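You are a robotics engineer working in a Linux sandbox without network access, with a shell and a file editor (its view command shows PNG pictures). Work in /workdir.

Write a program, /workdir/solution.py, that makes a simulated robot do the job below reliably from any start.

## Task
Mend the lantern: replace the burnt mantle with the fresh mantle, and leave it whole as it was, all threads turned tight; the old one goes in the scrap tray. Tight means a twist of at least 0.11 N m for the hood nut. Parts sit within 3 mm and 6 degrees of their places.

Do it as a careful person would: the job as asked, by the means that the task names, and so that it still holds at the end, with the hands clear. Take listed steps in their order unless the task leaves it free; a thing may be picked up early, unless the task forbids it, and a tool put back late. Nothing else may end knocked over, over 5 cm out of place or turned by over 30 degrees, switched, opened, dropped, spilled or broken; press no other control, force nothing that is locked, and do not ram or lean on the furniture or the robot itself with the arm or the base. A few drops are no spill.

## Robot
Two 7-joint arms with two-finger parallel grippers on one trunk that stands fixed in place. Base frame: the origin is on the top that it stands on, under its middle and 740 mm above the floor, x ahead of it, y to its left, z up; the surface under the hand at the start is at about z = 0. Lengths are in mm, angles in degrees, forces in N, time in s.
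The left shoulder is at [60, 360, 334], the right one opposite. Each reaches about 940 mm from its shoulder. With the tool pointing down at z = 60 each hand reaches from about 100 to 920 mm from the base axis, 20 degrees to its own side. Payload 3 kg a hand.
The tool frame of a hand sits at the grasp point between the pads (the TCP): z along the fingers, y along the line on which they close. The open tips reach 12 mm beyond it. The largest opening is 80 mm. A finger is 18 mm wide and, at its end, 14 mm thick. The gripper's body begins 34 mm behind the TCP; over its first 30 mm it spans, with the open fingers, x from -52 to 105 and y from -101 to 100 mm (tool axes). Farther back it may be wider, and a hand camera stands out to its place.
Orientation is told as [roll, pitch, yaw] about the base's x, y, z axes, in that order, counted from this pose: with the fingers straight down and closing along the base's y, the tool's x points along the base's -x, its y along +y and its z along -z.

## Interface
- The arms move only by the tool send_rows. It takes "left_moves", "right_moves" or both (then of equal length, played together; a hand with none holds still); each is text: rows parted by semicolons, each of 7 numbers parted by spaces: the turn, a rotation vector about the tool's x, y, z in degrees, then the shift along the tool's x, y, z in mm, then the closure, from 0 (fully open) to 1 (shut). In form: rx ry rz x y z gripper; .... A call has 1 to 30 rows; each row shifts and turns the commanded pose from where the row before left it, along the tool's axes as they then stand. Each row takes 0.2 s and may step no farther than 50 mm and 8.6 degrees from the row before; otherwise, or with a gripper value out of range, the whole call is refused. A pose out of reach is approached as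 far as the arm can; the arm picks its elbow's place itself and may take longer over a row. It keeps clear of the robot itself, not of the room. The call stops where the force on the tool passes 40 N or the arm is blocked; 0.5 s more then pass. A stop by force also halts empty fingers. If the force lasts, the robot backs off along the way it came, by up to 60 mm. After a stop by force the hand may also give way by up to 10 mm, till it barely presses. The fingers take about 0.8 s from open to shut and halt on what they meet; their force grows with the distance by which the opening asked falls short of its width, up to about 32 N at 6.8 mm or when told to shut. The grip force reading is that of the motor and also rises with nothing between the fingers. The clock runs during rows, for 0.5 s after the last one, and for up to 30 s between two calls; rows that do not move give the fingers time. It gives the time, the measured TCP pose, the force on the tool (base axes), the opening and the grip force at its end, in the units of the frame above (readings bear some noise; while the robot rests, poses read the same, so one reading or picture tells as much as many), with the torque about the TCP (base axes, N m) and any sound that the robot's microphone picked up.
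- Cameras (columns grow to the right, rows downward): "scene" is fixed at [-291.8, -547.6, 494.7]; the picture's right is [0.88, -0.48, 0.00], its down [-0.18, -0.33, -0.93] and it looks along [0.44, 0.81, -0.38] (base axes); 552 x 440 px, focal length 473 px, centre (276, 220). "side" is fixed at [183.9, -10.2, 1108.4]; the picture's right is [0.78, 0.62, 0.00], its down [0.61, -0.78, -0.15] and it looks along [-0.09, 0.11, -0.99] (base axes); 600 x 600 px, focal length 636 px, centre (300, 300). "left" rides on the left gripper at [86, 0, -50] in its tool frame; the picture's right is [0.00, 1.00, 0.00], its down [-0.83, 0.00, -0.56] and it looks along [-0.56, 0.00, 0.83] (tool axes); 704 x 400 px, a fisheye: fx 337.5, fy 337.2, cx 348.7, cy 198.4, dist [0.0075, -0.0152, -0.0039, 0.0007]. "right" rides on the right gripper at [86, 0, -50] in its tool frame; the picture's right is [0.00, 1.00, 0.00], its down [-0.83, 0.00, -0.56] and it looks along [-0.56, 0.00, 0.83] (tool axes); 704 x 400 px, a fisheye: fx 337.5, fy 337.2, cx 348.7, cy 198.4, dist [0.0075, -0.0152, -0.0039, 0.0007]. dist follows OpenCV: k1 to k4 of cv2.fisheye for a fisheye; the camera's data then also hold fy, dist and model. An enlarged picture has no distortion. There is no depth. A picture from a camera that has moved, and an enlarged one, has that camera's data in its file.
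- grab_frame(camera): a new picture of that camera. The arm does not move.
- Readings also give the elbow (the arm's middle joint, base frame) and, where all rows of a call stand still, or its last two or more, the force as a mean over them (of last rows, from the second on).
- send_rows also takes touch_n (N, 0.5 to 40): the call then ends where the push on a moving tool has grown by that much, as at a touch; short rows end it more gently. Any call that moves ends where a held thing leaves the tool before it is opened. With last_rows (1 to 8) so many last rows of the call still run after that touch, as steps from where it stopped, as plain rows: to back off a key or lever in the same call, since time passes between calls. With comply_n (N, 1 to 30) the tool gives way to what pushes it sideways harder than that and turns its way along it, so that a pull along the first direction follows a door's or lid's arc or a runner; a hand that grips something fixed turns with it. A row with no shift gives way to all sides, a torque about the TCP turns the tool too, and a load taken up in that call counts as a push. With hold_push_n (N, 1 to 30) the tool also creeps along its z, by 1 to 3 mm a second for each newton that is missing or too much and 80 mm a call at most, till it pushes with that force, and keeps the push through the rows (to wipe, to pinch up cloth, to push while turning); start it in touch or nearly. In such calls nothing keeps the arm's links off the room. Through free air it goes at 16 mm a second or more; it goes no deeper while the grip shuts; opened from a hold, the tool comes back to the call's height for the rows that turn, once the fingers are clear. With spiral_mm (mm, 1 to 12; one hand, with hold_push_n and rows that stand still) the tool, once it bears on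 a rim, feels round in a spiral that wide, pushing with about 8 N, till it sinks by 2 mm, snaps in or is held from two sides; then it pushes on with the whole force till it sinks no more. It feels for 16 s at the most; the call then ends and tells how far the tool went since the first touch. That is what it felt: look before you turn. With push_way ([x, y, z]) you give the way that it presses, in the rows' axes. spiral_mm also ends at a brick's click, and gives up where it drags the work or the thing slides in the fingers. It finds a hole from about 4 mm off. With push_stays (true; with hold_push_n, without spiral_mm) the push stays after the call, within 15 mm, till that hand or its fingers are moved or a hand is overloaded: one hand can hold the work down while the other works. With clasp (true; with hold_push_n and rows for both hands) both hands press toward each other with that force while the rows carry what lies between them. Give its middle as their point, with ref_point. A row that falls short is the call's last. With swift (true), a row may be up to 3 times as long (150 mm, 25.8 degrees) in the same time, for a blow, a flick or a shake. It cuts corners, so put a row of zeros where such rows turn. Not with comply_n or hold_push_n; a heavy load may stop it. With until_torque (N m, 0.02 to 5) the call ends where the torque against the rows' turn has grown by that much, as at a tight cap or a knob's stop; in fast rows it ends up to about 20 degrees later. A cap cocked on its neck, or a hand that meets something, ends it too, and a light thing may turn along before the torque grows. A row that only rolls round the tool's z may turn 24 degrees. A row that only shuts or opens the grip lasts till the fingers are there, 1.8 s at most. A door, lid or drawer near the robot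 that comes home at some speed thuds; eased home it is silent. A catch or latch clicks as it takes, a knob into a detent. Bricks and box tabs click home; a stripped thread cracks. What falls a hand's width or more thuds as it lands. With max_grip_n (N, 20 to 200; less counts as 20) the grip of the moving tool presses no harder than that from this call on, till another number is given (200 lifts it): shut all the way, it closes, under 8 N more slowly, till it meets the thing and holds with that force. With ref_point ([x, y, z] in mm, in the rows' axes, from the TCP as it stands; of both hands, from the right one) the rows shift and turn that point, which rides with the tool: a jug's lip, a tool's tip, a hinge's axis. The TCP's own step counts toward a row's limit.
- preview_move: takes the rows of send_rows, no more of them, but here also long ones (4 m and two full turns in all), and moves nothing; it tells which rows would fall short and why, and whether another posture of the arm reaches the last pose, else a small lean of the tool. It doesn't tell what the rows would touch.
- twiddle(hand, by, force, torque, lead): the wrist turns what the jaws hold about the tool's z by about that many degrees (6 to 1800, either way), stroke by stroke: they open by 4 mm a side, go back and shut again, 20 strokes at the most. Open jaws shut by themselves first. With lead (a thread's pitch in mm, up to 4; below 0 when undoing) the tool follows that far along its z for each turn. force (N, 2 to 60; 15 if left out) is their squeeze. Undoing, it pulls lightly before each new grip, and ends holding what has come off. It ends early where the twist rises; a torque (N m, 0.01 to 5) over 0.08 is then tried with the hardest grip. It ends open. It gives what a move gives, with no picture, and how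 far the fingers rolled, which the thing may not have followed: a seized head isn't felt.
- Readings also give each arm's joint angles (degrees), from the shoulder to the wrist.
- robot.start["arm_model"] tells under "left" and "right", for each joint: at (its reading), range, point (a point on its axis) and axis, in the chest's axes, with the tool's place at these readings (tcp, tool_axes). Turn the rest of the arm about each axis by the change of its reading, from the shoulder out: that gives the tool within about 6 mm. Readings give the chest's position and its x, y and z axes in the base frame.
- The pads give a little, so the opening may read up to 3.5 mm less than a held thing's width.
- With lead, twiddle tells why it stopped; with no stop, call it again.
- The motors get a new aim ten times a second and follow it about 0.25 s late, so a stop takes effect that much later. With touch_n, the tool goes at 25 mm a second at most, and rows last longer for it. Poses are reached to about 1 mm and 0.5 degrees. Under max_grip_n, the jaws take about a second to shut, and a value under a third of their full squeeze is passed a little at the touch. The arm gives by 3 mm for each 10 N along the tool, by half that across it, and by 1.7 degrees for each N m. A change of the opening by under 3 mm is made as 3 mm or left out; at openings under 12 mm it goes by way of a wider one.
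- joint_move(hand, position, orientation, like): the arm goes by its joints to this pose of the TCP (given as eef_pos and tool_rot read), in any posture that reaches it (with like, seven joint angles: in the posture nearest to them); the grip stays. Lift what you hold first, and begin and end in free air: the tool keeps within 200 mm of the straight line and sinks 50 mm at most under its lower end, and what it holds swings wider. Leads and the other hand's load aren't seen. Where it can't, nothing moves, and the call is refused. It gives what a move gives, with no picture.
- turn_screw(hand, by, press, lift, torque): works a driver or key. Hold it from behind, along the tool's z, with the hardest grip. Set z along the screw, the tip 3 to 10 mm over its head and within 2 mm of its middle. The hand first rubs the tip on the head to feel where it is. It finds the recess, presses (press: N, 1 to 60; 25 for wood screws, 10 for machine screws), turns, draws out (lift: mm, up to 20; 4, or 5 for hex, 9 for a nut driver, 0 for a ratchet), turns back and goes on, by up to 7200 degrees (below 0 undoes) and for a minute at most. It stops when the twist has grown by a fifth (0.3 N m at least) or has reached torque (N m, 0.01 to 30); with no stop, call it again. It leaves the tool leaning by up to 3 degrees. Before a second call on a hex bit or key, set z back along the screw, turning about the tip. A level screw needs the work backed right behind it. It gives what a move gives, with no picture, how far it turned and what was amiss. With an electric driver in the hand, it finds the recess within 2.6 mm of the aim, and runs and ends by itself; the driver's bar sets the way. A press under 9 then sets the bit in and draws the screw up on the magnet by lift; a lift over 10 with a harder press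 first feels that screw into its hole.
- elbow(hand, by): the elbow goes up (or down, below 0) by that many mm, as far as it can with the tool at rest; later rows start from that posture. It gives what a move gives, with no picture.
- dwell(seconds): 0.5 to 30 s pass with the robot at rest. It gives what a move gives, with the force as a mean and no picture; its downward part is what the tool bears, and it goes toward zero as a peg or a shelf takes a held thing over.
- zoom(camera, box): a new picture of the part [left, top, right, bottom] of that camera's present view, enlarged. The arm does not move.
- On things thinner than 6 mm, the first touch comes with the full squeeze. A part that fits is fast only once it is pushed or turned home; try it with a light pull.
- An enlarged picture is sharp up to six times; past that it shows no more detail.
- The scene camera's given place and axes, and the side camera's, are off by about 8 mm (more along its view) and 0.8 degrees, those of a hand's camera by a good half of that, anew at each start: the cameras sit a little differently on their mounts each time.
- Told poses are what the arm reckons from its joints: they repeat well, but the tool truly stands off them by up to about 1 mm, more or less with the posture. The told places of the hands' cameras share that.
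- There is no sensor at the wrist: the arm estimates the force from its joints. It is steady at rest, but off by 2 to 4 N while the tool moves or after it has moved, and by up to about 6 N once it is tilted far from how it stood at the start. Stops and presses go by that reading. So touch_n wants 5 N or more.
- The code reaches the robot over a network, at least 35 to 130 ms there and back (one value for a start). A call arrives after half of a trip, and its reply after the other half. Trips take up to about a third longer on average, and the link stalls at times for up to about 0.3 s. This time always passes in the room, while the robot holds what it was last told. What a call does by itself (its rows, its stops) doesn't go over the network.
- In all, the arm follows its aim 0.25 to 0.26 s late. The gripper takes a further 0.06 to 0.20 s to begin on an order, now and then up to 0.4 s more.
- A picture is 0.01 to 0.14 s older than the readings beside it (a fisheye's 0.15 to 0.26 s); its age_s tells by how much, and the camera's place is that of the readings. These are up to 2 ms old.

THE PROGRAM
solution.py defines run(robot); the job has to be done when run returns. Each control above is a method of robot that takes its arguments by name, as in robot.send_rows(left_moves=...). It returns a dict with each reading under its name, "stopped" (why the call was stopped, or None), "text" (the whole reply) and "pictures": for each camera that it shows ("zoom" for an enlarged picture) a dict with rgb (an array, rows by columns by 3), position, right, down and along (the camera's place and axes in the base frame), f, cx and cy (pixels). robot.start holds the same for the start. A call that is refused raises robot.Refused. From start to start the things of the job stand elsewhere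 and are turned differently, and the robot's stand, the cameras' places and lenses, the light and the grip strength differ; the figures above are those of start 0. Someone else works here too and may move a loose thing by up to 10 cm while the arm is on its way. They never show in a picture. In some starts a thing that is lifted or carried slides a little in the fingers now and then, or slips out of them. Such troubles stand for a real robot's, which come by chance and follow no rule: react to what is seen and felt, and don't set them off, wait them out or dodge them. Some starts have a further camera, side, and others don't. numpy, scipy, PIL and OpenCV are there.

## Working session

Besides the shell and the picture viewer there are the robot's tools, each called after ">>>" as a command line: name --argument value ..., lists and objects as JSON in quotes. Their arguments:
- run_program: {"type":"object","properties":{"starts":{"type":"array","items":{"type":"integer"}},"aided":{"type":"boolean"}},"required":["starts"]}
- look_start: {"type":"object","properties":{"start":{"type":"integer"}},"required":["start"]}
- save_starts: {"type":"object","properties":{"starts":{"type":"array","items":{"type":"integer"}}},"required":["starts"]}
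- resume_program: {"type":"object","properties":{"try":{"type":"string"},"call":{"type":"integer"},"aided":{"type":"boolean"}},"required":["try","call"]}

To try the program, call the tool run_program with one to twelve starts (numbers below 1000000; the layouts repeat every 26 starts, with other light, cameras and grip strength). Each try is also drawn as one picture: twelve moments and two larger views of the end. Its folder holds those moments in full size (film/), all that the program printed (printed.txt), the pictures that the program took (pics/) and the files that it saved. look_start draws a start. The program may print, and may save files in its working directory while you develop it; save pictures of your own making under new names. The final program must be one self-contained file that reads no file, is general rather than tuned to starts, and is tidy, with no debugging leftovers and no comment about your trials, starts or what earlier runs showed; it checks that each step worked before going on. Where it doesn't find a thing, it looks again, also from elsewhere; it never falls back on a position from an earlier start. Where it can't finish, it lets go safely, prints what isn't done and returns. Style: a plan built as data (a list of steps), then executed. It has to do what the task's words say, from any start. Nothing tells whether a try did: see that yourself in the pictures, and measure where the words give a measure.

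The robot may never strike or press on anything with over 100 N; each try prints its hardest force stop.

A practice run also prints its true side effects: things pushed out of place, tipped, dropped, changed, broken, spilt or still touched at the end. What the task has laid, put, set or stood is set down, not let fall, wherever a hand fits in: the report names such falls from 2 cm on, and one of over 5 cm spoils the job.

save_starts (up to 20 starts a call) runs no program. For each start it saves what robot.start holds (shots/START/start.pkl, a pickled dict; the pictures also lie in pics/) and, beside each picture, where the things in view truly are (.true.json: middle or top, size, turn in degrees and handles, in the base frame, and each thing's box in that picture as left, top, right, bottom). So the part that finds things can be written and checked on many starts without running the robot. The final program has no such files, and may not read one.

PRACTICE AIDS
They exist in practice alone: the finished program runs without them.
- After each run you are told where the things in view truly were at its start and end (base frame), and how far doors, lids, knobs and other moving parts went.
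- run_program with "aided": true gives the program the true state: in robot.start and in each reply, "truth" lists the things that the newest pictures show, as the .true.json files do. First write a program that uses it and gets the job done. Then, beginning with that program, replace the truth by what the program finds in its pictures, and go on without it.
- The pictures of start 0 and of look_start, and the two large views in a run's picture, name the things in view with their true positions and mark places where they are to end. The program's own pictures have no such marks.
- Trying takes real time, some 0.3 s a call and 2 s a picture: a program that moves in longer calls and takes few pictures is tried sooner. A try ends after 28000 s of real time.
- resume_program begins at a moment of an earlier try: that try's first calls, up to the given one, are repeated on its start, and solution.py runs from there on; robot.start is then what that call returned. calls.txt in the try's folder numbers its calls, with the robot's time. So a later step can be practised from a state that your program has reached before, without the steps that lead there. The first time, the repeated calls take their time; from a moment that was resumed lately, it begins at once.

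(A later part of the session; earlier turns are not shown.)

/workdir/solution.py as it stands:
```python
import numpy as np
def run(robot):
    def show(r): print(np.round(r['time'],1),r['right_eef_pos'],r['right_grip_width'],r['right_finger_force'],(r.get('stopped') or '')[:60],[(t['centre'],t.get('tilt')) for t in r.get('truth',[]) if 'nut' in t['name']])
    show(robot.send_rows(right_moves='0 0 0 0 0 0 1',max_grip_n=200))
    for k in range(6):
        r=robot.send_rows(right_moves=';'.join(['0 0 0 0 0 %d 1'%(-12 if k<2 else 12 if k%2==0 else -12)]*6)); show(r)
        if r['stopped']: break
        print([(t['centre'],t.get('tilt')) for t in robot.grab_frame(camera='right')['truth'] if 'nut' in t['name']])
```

```bash
cd /workdir && wc -l src/*.py && cat mk.sh && cat src/a_base.py src/b_arm.py
```

```text
  148 src/a_base.py
  120 src/b_arm.py
  190 src/c_see.py
   81 src/d_things.py
  162 src/e_world.py
  175 src/f_route.py
  184 src/g_hand.py
  245 src/h_find.py
  389 src/i_job.py
 1694 total
cd /workdir; (cat src/*.py; cat z_dev.py; echo "DEV_STEPS = ${1:-0}; DEV_SETBACKS = ${2:-99}") > solution.py; python3 -c "exec(open('/workdir/solution.py').read().replace('open(\"log.txt\"','open(\"/tmp/log.txt\"'))" && echo ok
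"""Mend the lantern: swap the burnt mantle for the fresh one and rebuild the lantern.

PLAN, at the end of the file, lists the steps. Everything is found with the hand cameras, by
matching the outlines of the known shapes. Arm and grasp are chosen by simulating the moves
against what was seen. Lengths are in mm and angles in degrees, in the base frame.
"""
from contextlib import suppress
from dataclasses import dataclass, replace
from functools import cached_property
from itertools import combinations, product

import cv2
import numpy as np
from scipy import ndimage, optimize
from scipy.sparse.csgraph import dijkstra
from scipy.spatial.transform import Rotation


class Setback(Exception):
    """A step did not work out; it may be tried again after a new look."""


class NoWay(Setback):
    """No safe move was found."""


# ---------------------------------------------------------------------------- geometry

UP = np.array([0.0, 0.0, 1.0])
FINGERS_DOWN = np.diag([-1.0, 1.0, -1.0])


def norm(v):
    return np.linalg.norm(v, axis=-1)


def unit(v):
    return v / np.maximum(norm(v), 1e-9)[..., None]


def turn(vector):
    """Rotation matrices of rotation vectors."""
    return Rotation.from_rotvec(vector, degrees=True).as_matrix()


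def turn_vector(matrix):
    return Rotation.from_matrix(matrix).as_rotvec(degrees=True)


def apply(matrix, vector):
    return np.einsum("...ij,...j->...i", matrix, vector)


def inverse(matrix):
    return np.swapaxes(matrix, -1, -2)


def compass(heading):
    """Level unit vectors that point along these headings."""
    angle = np.radians(heading)
    return np.stack([np.cos(angle), np.sin(angle), 0 * angle], -1)


def heading_of(vector):
    return np.degrees(np.arctan2(vector[..., 1], vector[..., 0]))


def tool_frame(heading, tilt):
    """Tool axes with the camera's side facing `heading` and the fingers leaning that way by `tilt`."""
    about_z = turn(np.multiply.outer(np.asarray(heading) - 180.0, UP))
    return about_z @ turn(np.multiply.outer(tilt, [0.0, 1.0, 0.0])) @ FINGERS_DOWN


def facing(frame):
    """The heading of tool axes."""
    return heading_of(frame[..., 1]) + 90


def grid(*axes):
    """All combinations of the values, one to a row."""
    return np.array(list(product(*axes)), float).reshape(-1, len(axes))


@dataclass
class Pose:
    """A place with axes (the columns of `frame`), or many of them in arrays."""
    place: np.ndarray
    frame: np.ndarray

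    def __matmul__(self, inner):
        return Pose(self.place + apply(self.frame, inner.place), self.frame @ inner.frame)

    def __getitem__(self, index):
        return Pose(self.place[index], self.frame[index])

    def undone(self):
        return Pose(-apply(inverse(self.frame), self.place), inverse(self.frame))

    def shifted(self, by):
        return Pose(self.place + by, self.frame)

    def local(self, points):
        return (points - self.place) @ self.frame

    def carry(self, points):
        """Where points, given in these axes, are in the base frame."""
        return self.place[..., None, :] + points @ inverse(self.frame)

    def towards(self, other, share):
        spin = turn(turn_vector(other.frame @ inverse(self.frame)) * share)
        return Pose(self.place + (other.place - self.place) * share, spin @ self.frame)

    @property
    def axis(self):
        return self.frame[..., 2]


def upright(place, heading=0.0):
    return Pose(np.array(place, float), turn(heading * UP))


def in_a_row(poses):
    return Pose(np.array([pose.place for pose in poses]), np.array([pose.frame for pose in poses]))


def spread(places, attitudes):
    """Each of the attitudes at each of the places."""
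    place, attitude = grid(range(len(places)), range(len(attitudes.place))).astype(int).T
    return attitudes[attitude].shifted(places[place])


def turned_round(attitude, step, whole=360):
    """An attitude at headings all round."""
    return in_a_row([upright((0, 0, 0), heading) @ attitude for heading in range(0, whole, step)])


def angle_between(one, other):
    return norm(turn_vector(other.frame @ inverse(one.frame)))


def steps_between(start, end, stride, swing):
    """Poses from `start` on to `end`, no farther apart than `stride` and `swing`."""
    needed = np.maximum(norm(end.place - start.place) / stride, angle_between(start, end) / swing)
    count = int(np.ceil(np.max(needed, initial=1)))
    return [start.towards(end, (step + 1) / count) for step in range(count)]


AS_IT_IS = upright((0, 0, 0))


# ---------------------------------------------------------------------------- the arms

MIDDLE = np.array([280.0, 0, 0])    # both hands have room here; the arms stand tall and face it to look
OUTWARD = -np.eye(7)[0]             # the change of posture that turns an arm away from the other
HAND_BOXES = np.array([((-19, 19), (-101, 101), (-60, -34)),    # x, y and z spans in the tool frame
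                       ((-31, 31), (-100, 100), (-140, -58)),
                       ((-54, -31), (-30, 30), (-75, -39)),
                       ((28, 80), (-22, 22), (-95, -66)),
                       ((72, 110), (-22, 22), (-78, -44))])
FINGER_BOXES = [((-9, 9), (0, 14), (-6, 12)), ((-10, 10), (0, 24), (-34, -16))]


def box_points(boxes, spacing):
    """Points on the faces of boxes."""
    found = []
    for spans in boxes:
        points = grid(*[np.linspace(a, b, int(np.ceil((b - a) / spacing)) + 1) for a, b in spans])
        found.append(points[np.isclose(points[:, :, None], spans).any((1, 2))])
    return np.concatenate(found)


BODY_POINTS = box_points(HAND_BOXES, 21)
IN_PALM = (np.abs(BODY_POINTS) < [20, 45, 57]).all(1)
HAND_POINTS = BODY_POINTS[~IN_PALM]
FINGER_POINTS = box_points(FINGER_BOXES, 10)


def jaw_points(openings):
    """Points on the fingers and on the palm between them: what has to come close to things."""
    one = FINGER_POINTS + np.multiply.outer(openings, [[0, 0.5, 0]])
    return np.concatenate([one, one * [1, -1, 1], np.tile(BODY_POINTS[IN_PALM], (len(one), 1, 1))], 1)


class Arm:
    """Kinematics of one arm for many postures at once, with its links as balls."""

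    def __init__(self, start, name):
        model, chest = start["arm_model"][name], np.array(start["chest position"])
        self.name = name
        self.zero = np.array(model["at"], float)
        self.low, self.high = np.array(model["range"], float).T
        self.points = np.array(model["point"]) + chest
        self.axes = unit(np.array(model["axis"], float))
        self.tcp = np.array(model["tcp"]) + chest
        self.frame = Rotation.from_matrix(np.array(model["tool_axes"]).T).as_matrix()
        self.base = self.points[0] * [1, 1, 0]
        self.tall = np.array([heading_of(MIDDLE - self.base) * self.axes[0, 2], -12, 0, 48, 0, 150, 0])
        self.rest = self.tall
        _, shoulder, upper, elbow, wrist, _, flange = self.points
        a = self.axes
        forearm, inward = unit(a[4] * np.dot(a[4], wrist - elbow)), a[5] * a[0, 2]
        balls = [(1, shoulder + s * a[1], 62) for s in (-70, 0, 70)]
        balls += [(1, shoulder + s * a[1] - 70 * UP, 56) for s in (-28, 28)]
        balls += [(2, shoulder + s * (upper - shoulder), 62) for s in (0.35, 0.6, 0.85)]
        balls += [(3, elbow + s * a[3], 60) for s in (-50, 50)]
        balls += [(4, wrist - s * forearm, 60) for s in (330, 270, 210)]
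        balls += [(4, wrist - s * forearm + 70 * inward, 42) for s in (160, 110, 60)]
        balls += [(4, wrist + s * inward, 54) for s in (0, 70)]
        balls += [(5, flange - s * self.frame[:, 2], 52) for s in (50, 95, 135)]
        self.ball_link, self.ball_centre, self.ball_size = (np.array(column) for column in zip(*balls))

    def links(self, postures):
        """How each link is turned and shifted from where the model has it."""
        spin, shift = np.eye(3), np.zeros(3)
        spins, shifts = [], []
        for point, axis, angle in zip(self.points, self.axes, (postures - self.zero).T):
            step = turn(np.outer(angle, axis))
            shift = shift + apply(spin, point - step @ point)
            spin = spin @ step
            spins.append(spin)
            shifts.append(shift)
        return np.stack(spins, 1), np.stack(shifts, 1)

    def tool(self, postures):
        spins, shifts = self.links(postures)
        return Pose(spins[:, 6] @ self.tcp + shifts[:, 6], spins[:, 6] @ self.frame)

    def balls(self, postures):
        spins, shifts = self.links(postures)
        return apply(spins[:, self.ball_link], self.ball_centre) + shifts[:, self.ball_link]

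    def follow(self, postures, tools, rounds=5):
        """Least joint motion to the tool poses; gives the postures and which of them got there."""
        for _ in range(rounds):
            spins, shifts = self.links(postures)
            tcp = spins[:, 6] @ self.tcp + shifts[:, 6]
            miss = np.c_[(tools.place - tcp) / 300,
                         np.radians(turn_vector(tools.frame @ inverse(spins[:, 6] @ self.frame)))]
            axes = apply(spins, self.axes)
            arms = tcp[:, None] - apply(spins, self.points) - shifts
            jacobian = np.concatenate([np.cross(axes, arms) / 300, axes], 2)
            step = apply(jacobian, np.linalg.solve(inverse(jacobian) @ jacobian + 1e-3 * np.eye(6), miss[..., None])[..., 0])
            step /= np.maximum(1, np.abs(step).max(1) / 0.4)[:, None]
            postures = np.clip(postures + np.degrees(step), self.low, self.high)
        return postures, norm(miss) < 0.004

    def reach(self, tools):
        """Several postures for each tool pose; gives them and the pose that each belongs to."""
        seeds = grid(range(len(tools.place)), (-50, -20, 0, 20, 50), (-130, 40))
        index = seeds[:, 0].astype(int)
        postures = np.tile([0.0, -10, 0, 125, 0, 60, 0], (len(seeds), 1))
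        postures[:, 0] = heading_of(tools.place[index] - self.base) * self.axes[0, 2] - seeds[:, 1]
        postures[:, 2], postures[:, 6] = seeds[:, 1], seeds[:, 2]
        postures, there = self.follow(postures, tools[index], 24)
        return postures[there], index[there]

    def slack(self, postures):
        """Degrees left to the nearest joint limit; a stretched elbow counts as a limit."""
        to_limit = np.minimum(postures - self.low, self.high - postures).min(1)
        return np.minimum(to_limit, postures[:, 3] - 38)

    def own_gap(self, postures):
        """The least room between the arm's shoulder end and its forearm or hand."""
        balls, inner, outer = self.balls(postures), self.ball_link < 3, self.ball_link > 3
        apart = norm(balls[:, inner, None] - balls[:, None, outer][:, :, 2:]) - self.ball_size[outer][2:]
        local = self.tool(postures).undone().carry(balls[:, inner])[:, :, None]
        to_hand = norm(local - np.clip(local, HAND_BOXES[..., 0], HAND_BOXES[..., 1]))
        return (np.minimum(apart.min(2), to_hand.min(2)) - self.ball_size[inner]).min(1)
```

```bash
cd /workdir && cat src/c_see.py src/d_things.py
```

```text
# ---------------------------------------------------------------------------- shapes and pictures

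class Lathe:
    """A solid of revolution about z, given by closed (radius, height) sections.

    `circles` are its sharp edges; `bulges` are circles that only show where the sight grazes them."""

    def __init__(self, sections, circles, bulges=(), clear=False):
        self.sections = [np.array(section, float) for section in sections]
        self.circles, self.bulges = np.array(circles, float), np.reshape(bulges, (-1, 2))
        self.radius, self.height = np.concatenate(self.sections + [self.circles]).max(0)
        self.solid = np.zeros((int(self.height * 4) + 3, int(self.radius * 4) + 3), np.uint8)
        for section in () if clear else self.sections:
            cv2.fillPoly(self.solid, [np.round(section * 4 + [0, 1]).astype(np.int32)], 1)
        self.solid = cv2.erode(self.solid, np.ones((3, 3)))

    def topped(self, other, height):
        lift = [0, height]
        return Lathe(self.sections + [section + lift for section in other.sections if other.solid.any()],
                     np.r_[self.circles, other.circles + lift], np.r_[self.bulges, other.bulges + lift])

    def hides(self, points, ways):
        """Which rays from these points run into the solid."""
        rays = points[:, None] + unit(ways)[:, None] * np.arange(1, 1.2 * self.height + self.radius, 1.5)[:, None]
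        return ndimage.map_coordinates(self.solid, [rays[..., 2] * 4 + 1, norm(rays[..., :2]) * 4], order=0).any(1)

    def outline(self, eye):
        """Points and directions of the edges that are seen from `eye`."""
        points, directions = [], []
        for index, (radius, height) in enumerate(np.r_[self.circles, self.bulges]):
            angles = np.linspace(0, 360, int(16 + 1.5 * radius), endpoint=False)
            ring = radius * compass(angles) + height * UP
            shown = slice(None) if index < len(self.circles) else ~self.hides(ring, ring - eye)
            points.append(ring[shown])
            directions.append(compass(angles + 90)[shown])
        for section in self.sections:
            for a, b in zip(section, np.roll(section, -1, 0)):
                (outward, upward), count = unit(b - a), int(norm(b - a) / 3)
                across = upward * np.hypot(*eye[:2])
                grazing = upward * a[0] + outward * (eye[2] - a[1])
                if count and min(a[0], b[0]) > 0 and abs(grazing) < abs(across):
                    for side in (-1, 1):
                        radial = compass(heading_of(eye) + side * np.degrees(np.arccos(grazing / across)))
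                        along = a + np.outer((np.arange(count) + 0.5) / count, b - a)
                        points.append(along @ [radial, UP])
                        directions.append(np.tile(outward * radial + upward * UP, (count, 1)))
        points, directions = np.concatenate(points), np.concatenate(directions)
        seen = ~self.hides(points, eye - points)
        return points[seen], directions[seen]


class Panel:
    """A thing that is known by one rectangle on it, given by two opposite corners."""

    def __init__(self, first, last):
        self.corners = np.array([first, (first[0], last[1], first[2]), last, (last[0], first[1], last[2])], float)
        self.radius, self.height = norm(self.corners[:, :2]).max(), last[2]

    def outline(self, eye):
        sides = np.roll(self.corners, -1, 0) - self.corners
        points = self.corners[:, None] + np.linspace(0.05, 0.95, 20)[:, None] * sides[:, None]
        return points.reshape(-1, 3), np.repeat(unit(sides), 20, 0)


def told_pose(picture):
    axes = np.array([picture["right"], picture["down"], picture["along"]], float).T
    return Pose(np.array(picture["position"], float), Rotation.from_matrix(axes).as_matrix())


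class View:
    """A picture, with the pose of its camera."""

    def __init__(self, picture, camera):
        self.picture, self.camera = picture, camera
        self.rgb = np.asarray(picture["rgb"], np.float32)
        self.size = np.array(self.rgb.shape[1::-1])
        self.edge_maps = {}

    def project(self, points):
        picture, local = self.picture, self.camera.local(points)
        off_axis = np.maximum(norm(local[..., :2]), 1e-9)
        if picture.get("model") == "fisheye":
            angle = np.arctan2(off_axis, local[..., 2])
            reach = angle * np.polyval([*picture["dist"][::-1], 1], np.minimum(angle, 1.4) ** 2)
        else:
            reach = off_axis / np.maximum(local[..., 2], 1)
        focal = np.array([picture["f"], picture.get("fy", picture["f"])])
        return local[..., :2] * (reach / off_axis)[..., None] * focal + [picture["cx"], picture["cy"]]

    def pixels_per_mm(self, point):
        return norm(np.diff(self.project(point + np.outer([0, 1], self.camera.frame[:, 0])), axis=0))[0]

    def shows(self, pixels):
        return ((pixels > 1) & (pixels < self.size - 2)).all(-1)

    def edges(self, blur):
        """Edge strength, evened out for contrast, along twice the gradient's angle."""
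        blur = round(max(blur, 1.0), 1)
        if blur not in self.edge_maps:
            smooth = cv2.GaussianBlur(self.rgb, (0, 0), blur)
            dx, dy = (cv2.Sobel(smooth, cv2.CV_32F, *order) * (blur / 8) for order in ((1, 0), (0, 1)))
            xx, yy, xy = (dx * dx).sum(2), (dy * dy).sum(2), (dx * dy).sum(2)
            energy = xx + yy
            level = 0.5 * energy + 1.5 * cv2.GaussianBlur(energy, (0, 0), 2 * blur) + 2 * np.median(energy) + 0.5
            self.edge_maps[blur] = np.dstack([(xx - yy) / level, 2 * xy / level])
        return self.edge_maps[blur]

    def agreement(self, outline, poses, blur):
        """How well the picture's edges bear out an outline at each pose, from about 0 to 1."""
        points, directions = outline
        pixels = self.project(poses.carry(points))
        along = unit(self.project(poses.carry(points + 0.1 * directions)) - pixels)
        edges = sample(self.edges(blur * self.pixels_per_mm(poses.place.mean(0))), pixels)
        fit = edges[..., 0] * (along[..., 1] ** 2 - along[..., 0] ** 2) - edges[..., 1] * 2 * along.prod(-1)
        shown = self.shows(pixels)
        return (fit * shown).sum(1) / np.maximum(shown.sum(1), 0.7 * len(points))

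    @cached_property
    def table(self):
        """Which pixels show the bare table: big smooth regions above the fingers, as grey as its middle."""
        light = np.log(cv2.GaussianBlur(self.rgb, (0, 0), 1.5) + 8)
        tint = light - light.mean(2, keepdims=True)
        slope = np.hypot(*(cv2.Sobel(light, cv2.CV_32F, *order) / 8 for order in ((1, 0), (0, 1)))).max(2)
        plain = (slope < 0.016) & (norm(tint) < 0.2)
        plain[int(0.68 * len(plain)):] = False
        plain, grey = ndimage.binary_opening(plain, np.ones((5, 5))), light.mean(2)
        middle = self.project(MIDDLE + grid(range(-200, 101, 10), range(-200, 201, 10), [0]))
        grey -= np.median(sample(grey, middle)[sample(plain.astype(np.float32), middle) > 0.9])
        labels, count = ndimage.label(plain)
        shades, areas = ndimage.median(grey, labels, range(count + 1)), np.bincount(labels.ravel())
        return ndimage.binary_dilation(plain & ((np.abs(np.add(shades, 0.2)) < 0.4) & (areas > 500))[labels], iterations=3)

    def shows_bare(self, points):
        pixels = self.project(points)
        return self.shows(pixels) & (sample(self.table.astype(np.float32), pixels) > 0.5)

    @cached_property
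    def colours(self):
        """Redness, blueness and brightness of each pixel against the table's grey, as logarithms."""
        light = np.log(cv2.GaussianBlur(self.rgb, (0, 0), 1.0) + 8)
        red, green, blue = np.moveaxis(light - np.median(light[self.table], 0), 2, 0)
        return np.dstack([red - green, blue - green, (red + green + blue) / 3])

    def coloured(self, spans):
        """Which pixels have a colour within these spans."""
        low, high = np.array(spans).T
        return ((self.colours > low) & (self.colours < high)).all(2).astype(np.float32)


def sample(image, pixels):
    """The image's values at an array of pixels of any shape."""
    flat = pixels.reshape(-1, 2).astype(np.float32)
    rows = np.resize(flat, (len(flat) // 1000 + 1, 1000, 2))
    values = cv2.remap(image, rows, None, cv2.INTER_LINEAR).reshape(-1, *image.shape[2:])
    return values[:len(flat)].reshape(pixels.shape[:-1] + image.shape[2:])


def slide(view, shape, pose, reach, step):
    """The best of the level shifts of a pose, with its score."""
    span = np.arange(-(reach // step), reach // step + 1) * step
    shifts = grid(span, span, [0])
    scores = view.agreement(shape.outline(pose.local(view.camera.place)), pose.shifted(shifts), 0.6 * step)
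    return pose.shifted(shifts[np.argmax(scores)]), scores.max()


def refine(view, shape, pose, freedom, axes=np.eye(3), blurs=(1.0, 0.5, 0.25)):
    """The pose nearby that fits best, with its score.

    `freedom` tells how far it may well be off: along the three `axes`, then about them."""
    random, start = np.random.default_rng(0), pose
    middle = Pose(start.place + start.axis * shape.height / 2, axes)

    def nudged(steps):
        return middle @ Pose(steps[..., :3], turn(steps[..., 3:])) @ middle.undone() @ start

    mean, spread = np.zeros(6), 0.5 * np.eye(6)
    for blur in blurs:
        outline = shape.outline(pose.local(view.camera.place))
        for _ in range(7):
            trials = random.multivariate_normal(mean, spread, 100)
            scores = view.agreement(outline, nudged(trials * freedom), blur) - 0.003 * (trials ** 2).sum(1)
            best = trials[np.argsort(-scores)[:14]]
            spread = 0.35 * spread + 0.65 * (best - mean).T @ (best - mean) / len(best)
            mean = best.mean(0)
        pose, spread = nudged(mean * freedom), 2.5 * spread
    return pose, view.agreement(outline, nudged(mean[None] * freedom), blurs[-1])[0]




# ---------------------------------------------------------------------------- the things

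@dataclass(eq=False)
class Thing:
    name: str
    shape: object
    colour: tuple = None      # spans of its redness, blueness and brightness against the table
    clarity: float = 0.45     # the score that its outline usually gets in a picture
    seat: float = 0.0         # height of a part's foot on the lantern
    thread: float = 0.0       # how far above its seat a part begins to screw on
    grip: float = 0.0         # height above its foot at which it is held
    width: float = 0.0        # its width there
    tilts: tuple = (0,)       # leans of the hand that keep it clear of the lantern's rod
    two_ended: bool = False

    @property
    def rims(self):
        """Points round its foot and round its top."""
        rim = self.shape.radius * compass(np.arange(0, 360, 30))
        return np.r_[rim, rim + self.shape.height * UP]

    @property
    def reversed(self):
        return Pose(self.shape.height * UP, turn([180, 0, 0]))

    @property
    def lying(self):
        return Pose(np.array([self.shape.height / 2, 0, self.shape.radius]), turn([0, -90, 0]))

    @property
    def attitudes(self):
        """The ways it may rest on a level surface."""
        if self is LEAFLET:
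            return turned_round(AS_IT_IS, 5)
        if self in (TRAY, BLOCK):
            return turned_round(AS_IT_IS, 6, 180)
        if self is LANTERN:
            return in_a_row([AS_IT_IS])
        if self.two_ended:
            return in_a_row([AS_IT_IS, *turned_round(self.lying, 15, 180)])
        return in_a_row([AS_IT_IS, self.reversed, *turned_round(self.lying, 15)])


BELLY = [(11.4, 8), (12.5, 13), (12.9, 19), (12.5, 25), (11.4, 30)]
MANTLE_SHAPE = Lathe([[(4.75, 0), (8.4, 0), (8.4, 5.5), *BELLY, (8.4, 32.5), (8.4, 38), (4.75, 38)]],
                     [(4.75, 0), (7.95, 0), (7.95, 38), (4.75, 38)], BELLY)
NUT = Thing("hood nut",
            Lathe([[(3.2, 0), (8, 0), (8, 4), (12.4, 4), (12.4, 13.2), (11.7, 14), (3.2, 14)]],
                  [(12.5, 4.3), (12.5, 13.2), (11.7, 14), (3.35, 14)]),
            ((0.0, 0.7), (-2.0, -0.35), (-1.3, 0.8)), 0.6, seat=209, thread=6, grip=12.5, width=24.5)
HOOD = Thing("hood",
             Lathe([[(3.5, 0), (32, 0), (32, 2.5), (17, 10), (17, 21.3), (16.3, 22), (3.5, 22)]],
                   [(32, 0), (32, 2.5), (17, 10), (16.3, 22), (3.5, 22)]),
             ((-1.0, -0.1), (-0.5, 0.1), (-1.6, 0.2)), 0.48, seat=187, grip=18.5, width=33.5)
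GUARD = Thing("guard",
              Lathe([[(26.5, foot), (30, foot), (30, foot + 8.3), (29.3, foot + 9), (26.5, foot + 9)] for foot in (0, 49)],
                    [(26.5, 0), (30, 0), (29.3, 9), (26.5, 9), (30, 49), (30, 57), (29.3, 58), (26.5, 58)]),
              ((-0.15, 0.3), (-0.4, 0.2), (-1.6, 1.0)), 0.55, seat=129, grip=51, width=59.5, tilts=(40,))
GLOBE = Thing("globe",
              Lathe([[(20.5, 0), (24, 0), (24, 55), (20.5, 55)]],
                    [(20.5, 0), (24, 0), (20.5, 55), (23.3, 55), (24, 54.3)], clear=True),
              ((-0.07, 0.07), (-0.08, 0.1), (-0.35, 0.35)), 0.42, seat=129, grip=46, width=47.5, tilts=(42,), two_ended=True)
BURNT = Thing("burnt mantle", MANTLE_SHAPE, ((-0.4, 0.5), (-0.6, 0.3), (-3, -0.45)),
              seat=140, grip=22, width=24, tilts=(40,), two_ended=True)
FRESH = Thing("fresh mantle", MANTLE_SHAPE, ((0.0, 0.25), (-0.4, -0.04), (-0.35, 1.2)),
              clarity=0.54, seat=140, grip=21, width=24, tilts=(40, 48, 66), two_ended=True)
LANTERN = Thing("lantern",
                Lathe([[(0, 8), (55, 8), (55, 65), (45, 85), (15, 100), (12, 124), (34.5, 124), (34.5, 134), (30.5, 134),
                        (30.5, 129), (19.7, 129), (19.7, 136), (8, 136), (8, 140), (4, 140), (4, 184), (3, 184), (3, 224),
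                        (2, 225), (0, 225)]],
                      [(34.5, 134), (30.5, 134), (19.7, 136), (8, 140), (4, 184), (2, 225)]),
                clarity=0.36, grip=221.5, width=24.5)
TRAY = Thing("scrap tray", Panel((-55, -45, 30), (55, 45, 30)), ((0.4, 1.6), (-0.5, 0.3), (-1.6, 0.3)), 0.53)
BLOCK = Thing("mantle block", Panel((-30, -30, 12), (30, 30, 12)), ((0.1, 0.45), (-0.7, -0.15), (-0.7, 0.7)), 0.5)
LEAFLET = Thing("leaflet", Panel((0, -210, 0), (150, 210, 265)), ((-0.06, 0.12), (-0.25, 0.03), (0.15, 1.0)), 0.7)
PARTS = [BURNT, GLOBE, GUARD, HOOD, NUT]
SMALL_THINGS = [FRESH, *PARTS]
TRAY_FLOOR = 4.0
ABOVE_ROD = 240.0             # a part's foot passes over the lantern at this height
```

```bash
cd /workdir && cat src/e_world.py src/f_route.py
```

```text
# ---------------------------------------------------------------------------- what is where

CELL = 5
MAP_AXES = np.arange(-250, 751, CELL), np.arange(-750, 751, CELL)
MAP_CELLS = np.stack(np.meshgrid(*MAP_AXES, [0.0], indexing="ij"), -1)[:, :, 0]
TWIGS = 160.0                 # twigs stand out from the hedge by up to this much
ROOMY = 60.0                  # gaps are not measured beyond this


def on_map(layer, points):
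    cells = np.round((points[..., :2] - MAP_CELLS[0, 0, :2]) / CELL).astype(int)
    return layer[tuple(np.moveaxis(np.clip(cells, 0, np.array(layer.shape) - 1), -1, 0))]


def distances(cells):
    """How far each cell of the map is from the nearest of these."""
    return ndimage.distance_transform_edt(~cells) * CELL


def gap_from(aside, above):
    return np.hypot(np.maximum(aside, 0), np.maximum(above, 0)) + np.minimum(np.maximum(aside, above), 0)


@dataclass
class Solid:
    """A post that stands on `pose`, drawn out by `half` along x and y and grown all round by `skin`."""
    pose: Pose
    radius: float = 0.0
    height: float = 0.0
    half: tuple = (0, 0)
    skin: float = 0.0

    def gaps(self, points):
        local = self.pose.local(points)
        aside = norm(np.maximum(np.abs(local[..., :2]) - self.half, 0)) - self.radius
        return gap_from(aside, np.abs(local[..., 2] - self.height / 2) - self.height / 2) - self.skin


class Uncharted:
    """Large patches not seen to be bare table; something as tall as the leaflet may stand there."""

    def __init__(self, patches):
        self.aside = distances(patches)

    def gaps(self, points):
        return gap_from(on_map(self.aside, points), points[..., 2] - 275)


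def least_gap(solids, points, sizes=0.0):
    """For each set of points, or balls of these sizes, the least room to the table and the solids."""
    middle = points.mean(1)
    extent = (norm(points - middle[:, None]) + sizes).max(1)
    least = np.minimum(ROOMY, (points[..., 2] - sizes).min(1))
    for solid in solids:
        near = solid.gaps(middle) - extent < least
        if near.any():
            least[near] = np.minimum(least[near], (solid.gaps(points[near]) - sizes).min(1))
    return least


def solids_of(thing, pose):
    if thing is LANTERN:
        return [Solid(pose, radius, height) for radius, height in ((99, 10), (56, 75), (50, 124), (35, 134), (4, 225))]
    if thing is TRAY:
        walls = [((x * 52, 0, 0), (0, 42)) for x in (-1, 1)] + [((0, y * 42, 0), (52, 0)) for y in (-1, 1)]
        return [Solid(pose @ upright(place), 3, 30, half) for place, half in walls]
    if thing is BLOCK:
        return [Solid(pose, 1, 12, (29, 29)), Solid(pose, 5, 27)]
    if thing is LEAFLET:
        return [Solid(pose @ Pose(np.array([74.0, 0, -42]), turn([0, 29.5, 0])), 0, 305, (85, 210), skin=6)]
    if thing is HOOD:
        return [Solid(pose, 32, 6), Solid(pose, 17, 22)]
    return [Solid(pose, thing.shape.radius, thing.shape.height)]


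class World:
    """What has been seen: the poses of loose things, the parts on the lantern, and the bare table."""

    def __init__(self, arms):
        self.random = np.random.default_rng(0)
        self.poses = {}
        self.stack = {part: part.seat for part in PARTS}
        self.lost = set()         # things that are not, or may not be, where `poses` has them
        self.refuted = []         # (thing, place) where a close look showed no such thing
        self.bare = np.zeros(MAP_CELLS.shape[:2], bool)
        self.uncharted = Uncharted(~self.bare)
        self.hedge = []
        self.pole = [Solid(AS_IT_IS, 54, 100), Solid(upright((-18, 0, 0)), 5, 128, (90, 27)),
                     Solid(Pose(100 * UP, turn([0, -7.5, 0])), 24, 850)]
        self.bases = [Solid(upright(arm.base + [-67, 0, 0]), 25, 20, (63, 68)) for arm in arms]
        self.bases += [Solid(upright(arm.base + [-back, 0, 0]), radius, height, (back, 0)) for arm in arms
                       for back, radius, height in ((42, 73, 45), (42, 68, 90), (25, 63, 140), (0, 58, 334))]

    def pose_of(self, thing):
        return self.poses[LANTERN].shifted(self.stack[thing] * UP) if thing in self.stack else self.poses[thing]

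    def seat(self, part):
        return self.poses[LANTERN].shifted((part.seat + part.thread) * UP)

    def shape_of(self, thing):
        shape = thing.shape
        for part, height in self.stack.items() if thing is LANTERN else ():
            shape = shape.topped(part.shape, height)
        return shape

    def solids(self, without=()):
        known = list(self.poses) + list(self.stack if LANTERN in self.poses else ())
        return self.pole + self.bases + self.hedge + [solid for thing in known if thing not in without
                                                      for solid in solids_of(thing, self.pose_of(thing))]

    def footprint_gaps(self, points, without=()):
        return np.min([solid.gaps(points + 5 * UP) for solid in self.solids(without)], 0)

    def in_sight(self, places, eye, thing):
        """At which of the places a thing would not be hidden from `eye` by the others."""
        feet = places + 20 * UP
        rays = feet[:, None] + (eye - feet)[:, None] * np.linspace(0, 0.6, 10)[:, None]
        solids = self.solids([thing, BLOCK, *(self.stack if thing is LANTERN else ())])
        return least_gap(solids + [self.uncharted] * (thing in SMALL_THINGS), rays) > 0

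    def inside(self, thing, points):
        """Which points lie over the tray or the block."""
        if thing not in self.poses:
            return np.zeros(points.shape[:-1], bool)
        return (np.abs(self.poses[thing].local(points)) < thing.shape.corners[2])[..., :2].all(-1)

    def supported(self, places):
        """These places, at the height of what would carry a part there."""
        heights = TRAY_FLOOR * self.inside(TRAY, places) + BLOCK.shape.height * self.inside(BLOCK, places)
        return places * [1, 1, 0] + np.multiply.outer(heights, UP)

    def chart(self, bare):
        self.bare = bare
        unexplained = ~bare & (self.footprint_gaps(MAP_CELLS) > 25)
        cores = distances(~unexplained) > 80
        self.uncharted = Uncharted(unexplained & (distances(cores) < 110))

    def place_hedge(self, views):
        """Finds the table's edge beyond which the pictures show dark foliage rather than lawn."""
        cells = grid(range(-1100, 1101, 10), range(-1100, 1101, 10), [0]).reshape(221, 221, 3)
        bare, foliage = np.zeros((2, 221, 221))
        for view in views:
            pixels = view.project(cells)
            redness, blueness, brightness = np.moveaxis(sample(cv2.blur(view.colours, (5, 5)), pixels), 2, 0)
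            green = view.shows(pixels) & (blueness < -0.25) & (redness < 0.05)
            foliage += green * np.clip(-4 * (brightness + 0.65), -1, 1)
            bare += view.shows_bare(cells) - 1.0 * green
        labels, _ = ndimage.label(ndimage.binary_opening(bare > 0, iterations=2))
        table = cells[labels == np.argmax(np.bincount(labels.ravel(), bare.ravel() > 0))]
        headings = cv2.minAreaRect(table[:, :2].astype(np.float32))[2] + np.arange(0, 360, 90)
        edges = [(heading, (table @ compass(heading)).max()) for heading in headings]
        support, heading, edge = max((foliage[cells @ compass(heading) > edge].sum(), heading, edge) for heading, edge in edges)
        middle = (edge - TWIGS + 1000) * compass(heading)
        self.hedge = [Solid(upright(middle, heading), 0, 3000, (1000, 3000))] if support > 300 else []

    def free_spots(self, part):
        """Places on the table with room for a part and for the fingers."""
        spots = MAP_CELLS[::6, ::6].reshape(-1, 3)
        room = np.minimum(self.footprint_gaps(spots, [part]) - 30, self.uncharted.gaps(spots) - 50)
        return spots[np.minimum(room, on_map(distances(~self.bare), spots)) > part.shape.radius + 20]


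# ---------------------------------------------------------------------------- choosing the moves

STROKE = 120                  # the nut is turned in strokes of this angle
PAD_DEPTH = 4.0               # a part is held this far beyond the TCP
LOOK_BACK = 65.0              # the hand stands back by this much to look before it acts
ANY_TILT = (-20, -10, 0, 15, 30, 45, 66, 78, 90, 105, 120)
# Room wanted for: the hand's body, the jaws, the joints (degrees), the arm to itself, its links, the load.
ROOM_AT_WORK = np.array([6, 1.3, 5, 10, 12, 7])
ROOM_IN_TRAVEL = np.array([25, 25, 3, 15, 30, 0])
SELF_GUARD = (25, 14)         # the robot keeps the hand's body and the jaws this much farther from its own arms


def on_lantern(pose):
    return pose.place[..., 2] > 100


def rolled(tool, angle):
    return Pose(tool.place, tool.frame @ turn(angle * UP))


@dataclass
class Route:
    """A way to carry a part, or many of them in arrays. `hold` is the tool's pose in the part's axes."""
    posture: np.ndarray
    source: Pose
    hold: Pose
    opening: np.ndarray
    goal: Pose
    lift: np.ndarray
    cost: np.ndarray

    def __getitem__(self, index):
        return Route(*(field[index] for field in vars(self).values()))

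    def over(self, pose):
        rise = np.where(on_lantern(pose), ABOVE_ROD - pose.place[..., 2], self.lift)
        return (pose @ self.hold).shifted(np.multiply.outer(rise, UP))

    def before(self, pose):
        over = self.over(pose)
        return over.shifted(-LOOK_BACK * compass(facing(over.frame)))

    def back_from(self, pose):
        return pose @ self.hold @ upright(-LOOK_BACK * UP)

    def passing(self, rooms):
        """Those that leave room enough, the tighter ones at a higher cost."""
        strain = ROOM_AT_WORK[:rooms.shape[1]] / np.maximum(rooms, 0.1)
        return replace(self, cost=self.cost + (strain ** 2).sum(1))[strain.max(1) < 1]

    def cheapest_first(self):
        return self[np.argsort(self.cost)]


class Planner:
    """Tries moves of one arm against the world, with the other arm as it stands in `other_posture`."""

    def __init__(self, world, arm, other, other_posture, part=None):
        self.arm, self.part, self.random = arm, part, world.random
        balls = zip(other.balls(other_posture[None])[0], other.ball_size)
        hand = other.tool(other_posture[None])[0] @ upright((28, 0, -140))
        other_arm = [Solid(hand, 0, 152, (82, 101))] + [Solid(upright(at), skin=size + 5) for at, size in balls]
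        self.solids = world.solids([LANTERN, *world.stack] if part is LANTERN else [part]) + other_arm + [world.uncharted]
        self.guarded = [self.solids + [replace(solid, skin=solid.skin + margin) for solid in world.bases + other_arm]
                        for margin in SELF_GUARD]

    def pick(self, routes, count):
        """So many of the routes, by lot, the cheap ones being the likelier."""
        return routes[np.argsort(routes.cost - 0.25 * self.random.gumbel(size=len(routes.cost)))[:count]]

    def hand_rooms(self, tools, openings):
        keys = np.c_[tools.place, 20 * tools.frame.reshape(-1, 9), openings].round()
        _, first, back = np.unique(keys, axis=0, return_index=True, return_inverse=True)
        points = tools[first].carry(HAND_POINTS), tools[first].carry(jaw_points(openings[first]))
        return np.column_stack([least_gap(solids, some) for solids, some in zip(self.guarded, points)])[back.ravel()]

    def rooms(self, postures, openings, loads=None):
        """The room that each posture leaves, as in ROOM_AT_WORK. `loads` are the carried part's poses."""
        arm, outer = self.arm, self.arm.ball_link > 2
        return np.c_[self.hand_rooms(arm.tool(postures), openings), arm.slack(postures), arm.own_gap(postures),
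                     least_gap(self.solids, arm.balls(postures)[:, outer], arm.ball_size[outer]),
                     np.full(len(postures), ROOMY) if loads is None else least_gap(self.solids, loads.carry(self.part.rims))]

    def sift(self, routes, legs, loaded=()):
        """The routes that get through these tool poses in turn; the part counts on the `loaded` legs."""
        postures, least = routes.posture.copy(), np.full((len(routes.cost), 6), ROOMY)
        for leg, (start, end) in enumerate(zip([self.arm.tool(postures)] + legs, legs)):
            for tools in steps_between(start, end, 40, 20):
                live = np.flatnonzero((least > ROOM_AT_WORK).all(1))
                postures[live], there = self.arm.follow(postures[live], tools[live], 4)
                loads = tools[live] @ routes.hold[live].undone() if leg in loaded else None
                least[live] = np.minimum(least[live], self.rooms(postures[live], routes.opening[live], loads) * there[:, None])
        return routes.passing(least)

    def postured(self, routes):
        """Routes with the postures in which the arm gets to where they begin."""
        routes = self.pick(routes.passing(self.hand_rooms(routes.source @ routes.hold, routes.opening)), 100)
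        postures, index = self.arm.reach(routes.source @ routes.hold)
        routes = replace(routes[index], posture=postures, cost=routes.cost[index] + 0.05 * (postures[:, 2] / 60) ** 2)
        return self.pick(routes.passing(self.rooms(routes.posture, routes.opening)), 120)

    def stands(self, tools, costs=0.0):
        """Ways to stand at any of these tool poses with the hand open."""
        nothing = np.zeros(len(tools.place))
        holds = in_a_row([AS_IT_IS] * len(nothing))
        return self.postured(Route(nothing, tools, holds, nothing + 80, tools, nothing, nothing + costs)).cheapest_first()

    def grasps(self, sources, tilts):
        """Ways to take the part at any of these poses, as routes that lead nowhere yet.

        Off the lantern the hand may also stand to one side, so that a finger draws the part in as it shuts."""
        part, styles = self.part, np.array([(16, 0, 0), (7, 0, 0.25), (99, -1, 0.8), (99, 1, 0.8)])
        styles = styles if tilts is ANY_TILT else styles[:2]
        which, style, headings, tilts = grid(range(len(sources.place)), range(len(styles)), range(0, 360, 10), tilts).T
        spare, side, cost = styles[style.astype(int)].T
        openings, frames = np.minimum(part.width + spare, 80), tool_frame(headings, tilts)
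        aside = (side * (openings - part.width - 12) / 2)[:, None] * frames[..., 1]
        sources = sources[which.astype(int)] @ Pose(aside, np.eye(3))
        holds = Pose(part.grip * UP - PAD_DEPTH * frames[..., 2], frames)
        too_low = 2.5 - (sources @ holds).carry(FINGER_POINTS)[..., 2].min(1)
        holds = holds.shifted(-np.clip(too_low, 0, 3)[:, None] * holds.axis)
        tools, routes = sources @ holds, Route(cost, sources, holds, openings, sources, 0 * cost, cost)
        routes = self.postured(routes[(np.abs(tools.frame[:, 2, 1]) < 0.1) & (tools.axis[:, 2] < -0.3)])
        return self.sift(routes, [routes.back_from(routes.source)])

    def twists(self, grasps):
        """The grasps that leave room for a stroke either way."""
        legs = [rolled(grasps.source @ grasps.hold, share * STROKE) for share in (-0.5, 0.5)]
        return self.sift(grasps, legs).cheapest_first()

    def carries(self, grasps, goals, goal_costs):
        """Routes from these grasps to any of the goals."""
        grasp, goal = grid(range(len(grasps.cost)), range(len(goal_costs))).astype(int).T
        routes = replace(grasps[grasp], goal=goals[goal])
        start, end = routes.source @ routes.hold, routes.goal @ routes.hold
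        swing = angle_between(start, end)
        routes.cost += goal_costs[goal] + 0.6 * (swing / 120) ** 2
        routes = self.pick(routes[(end.axis[:, 2] < -0.3) & (swing < 160)], 20000)
        routes = self.pick(routes.passing(self.hand_rooms(routes.goal @ routes.hold, routes.opening)), 500)
        postures = routes.posture
        for tools in steps_between(routes.source @ routes.hold, routes.goal @ routes.hold, 150, 40):
            postures, there = self.arm.follow(postures, tools, 4)
        routes = self.pick(routes.passing(self.rooms(postures, routes.opening) * there[:, None]), 40)
        route, lift = grid(range(len(routes.cost)), (70, 150, 245)).T
        routes = replace(routes[route.astype(int)], lift=lift)
        routes.cost += lift / 3000
        legs = [routes.over(routes.source), routes.before(routes.goal), routes.over(routes.goal),
                routes.goal @ routes.hold, routes.back_from(routes.goal)]
        return self.sift(routes, legs, loaded=(1, 2)).cheapest_first()

    def way(self, start, end):
        """Postures that lead from one to another in straight joint moves; none if there is no way."""
        stops = [start, end, self.arm.rest, start + 35 * OUTWARD, end + 35 * OUTWARD]
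        stops += [np.r_[one[:joints], other[joints:]] for one, other in ((start, end), (end, start)) for joints in (1, 3)]
        for posture, (up, back) in product((start, end), ((70, 0), (200, 0), (0, 90), (130, 130))):
            tool = self.arm.tool(posture[None])
            stops.append(self.arm.follow(posture[None], tool.shifted(up * UP - back * tool.axis), 10)[0][0])
        ends, costs = np.array([start, end]), np.zeros((len(stops), len(stops)))
        cramped = np.maximum(0.4 * ROOM_IN_TRAVEL - self.rooms(ends, np.full(2, 70)), 0)
        for (i, one), (j, other) in combinations(enumerate(stops), 2):
            count = int(np.abs(other - one).max() / 5) + 3
            postures = np.linspace(one, other, count + 2)[1:-1]
            near_ends = np.clip(2 - np.abs(postures[:, None] - ends)[..., :6].max(2) / 8, 0, 1)
            rooms = self.rooms(postures, np.full(count, 70)) + (near_ends[..., None] * cramped).max(1)
            strain = ROOM_IN_TRAVEL / np.maximum(rooms, 0.1)
            costs[i, j] = 3 + 0.1 * count + (strain ** 4).sum()
            if (i, j) == (0, 1) and strain.max() < 0.8:
                return [end]
        total, before = dijkstra(costs, directed=False, indices=1, return_predecessors=True)
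        chain = [0]
        while chain[-1] != 1:
            chain.append(before[chain[-1]])
        return [stops[index] for index in chain[1:]] if total[0] < 2000 else []
```

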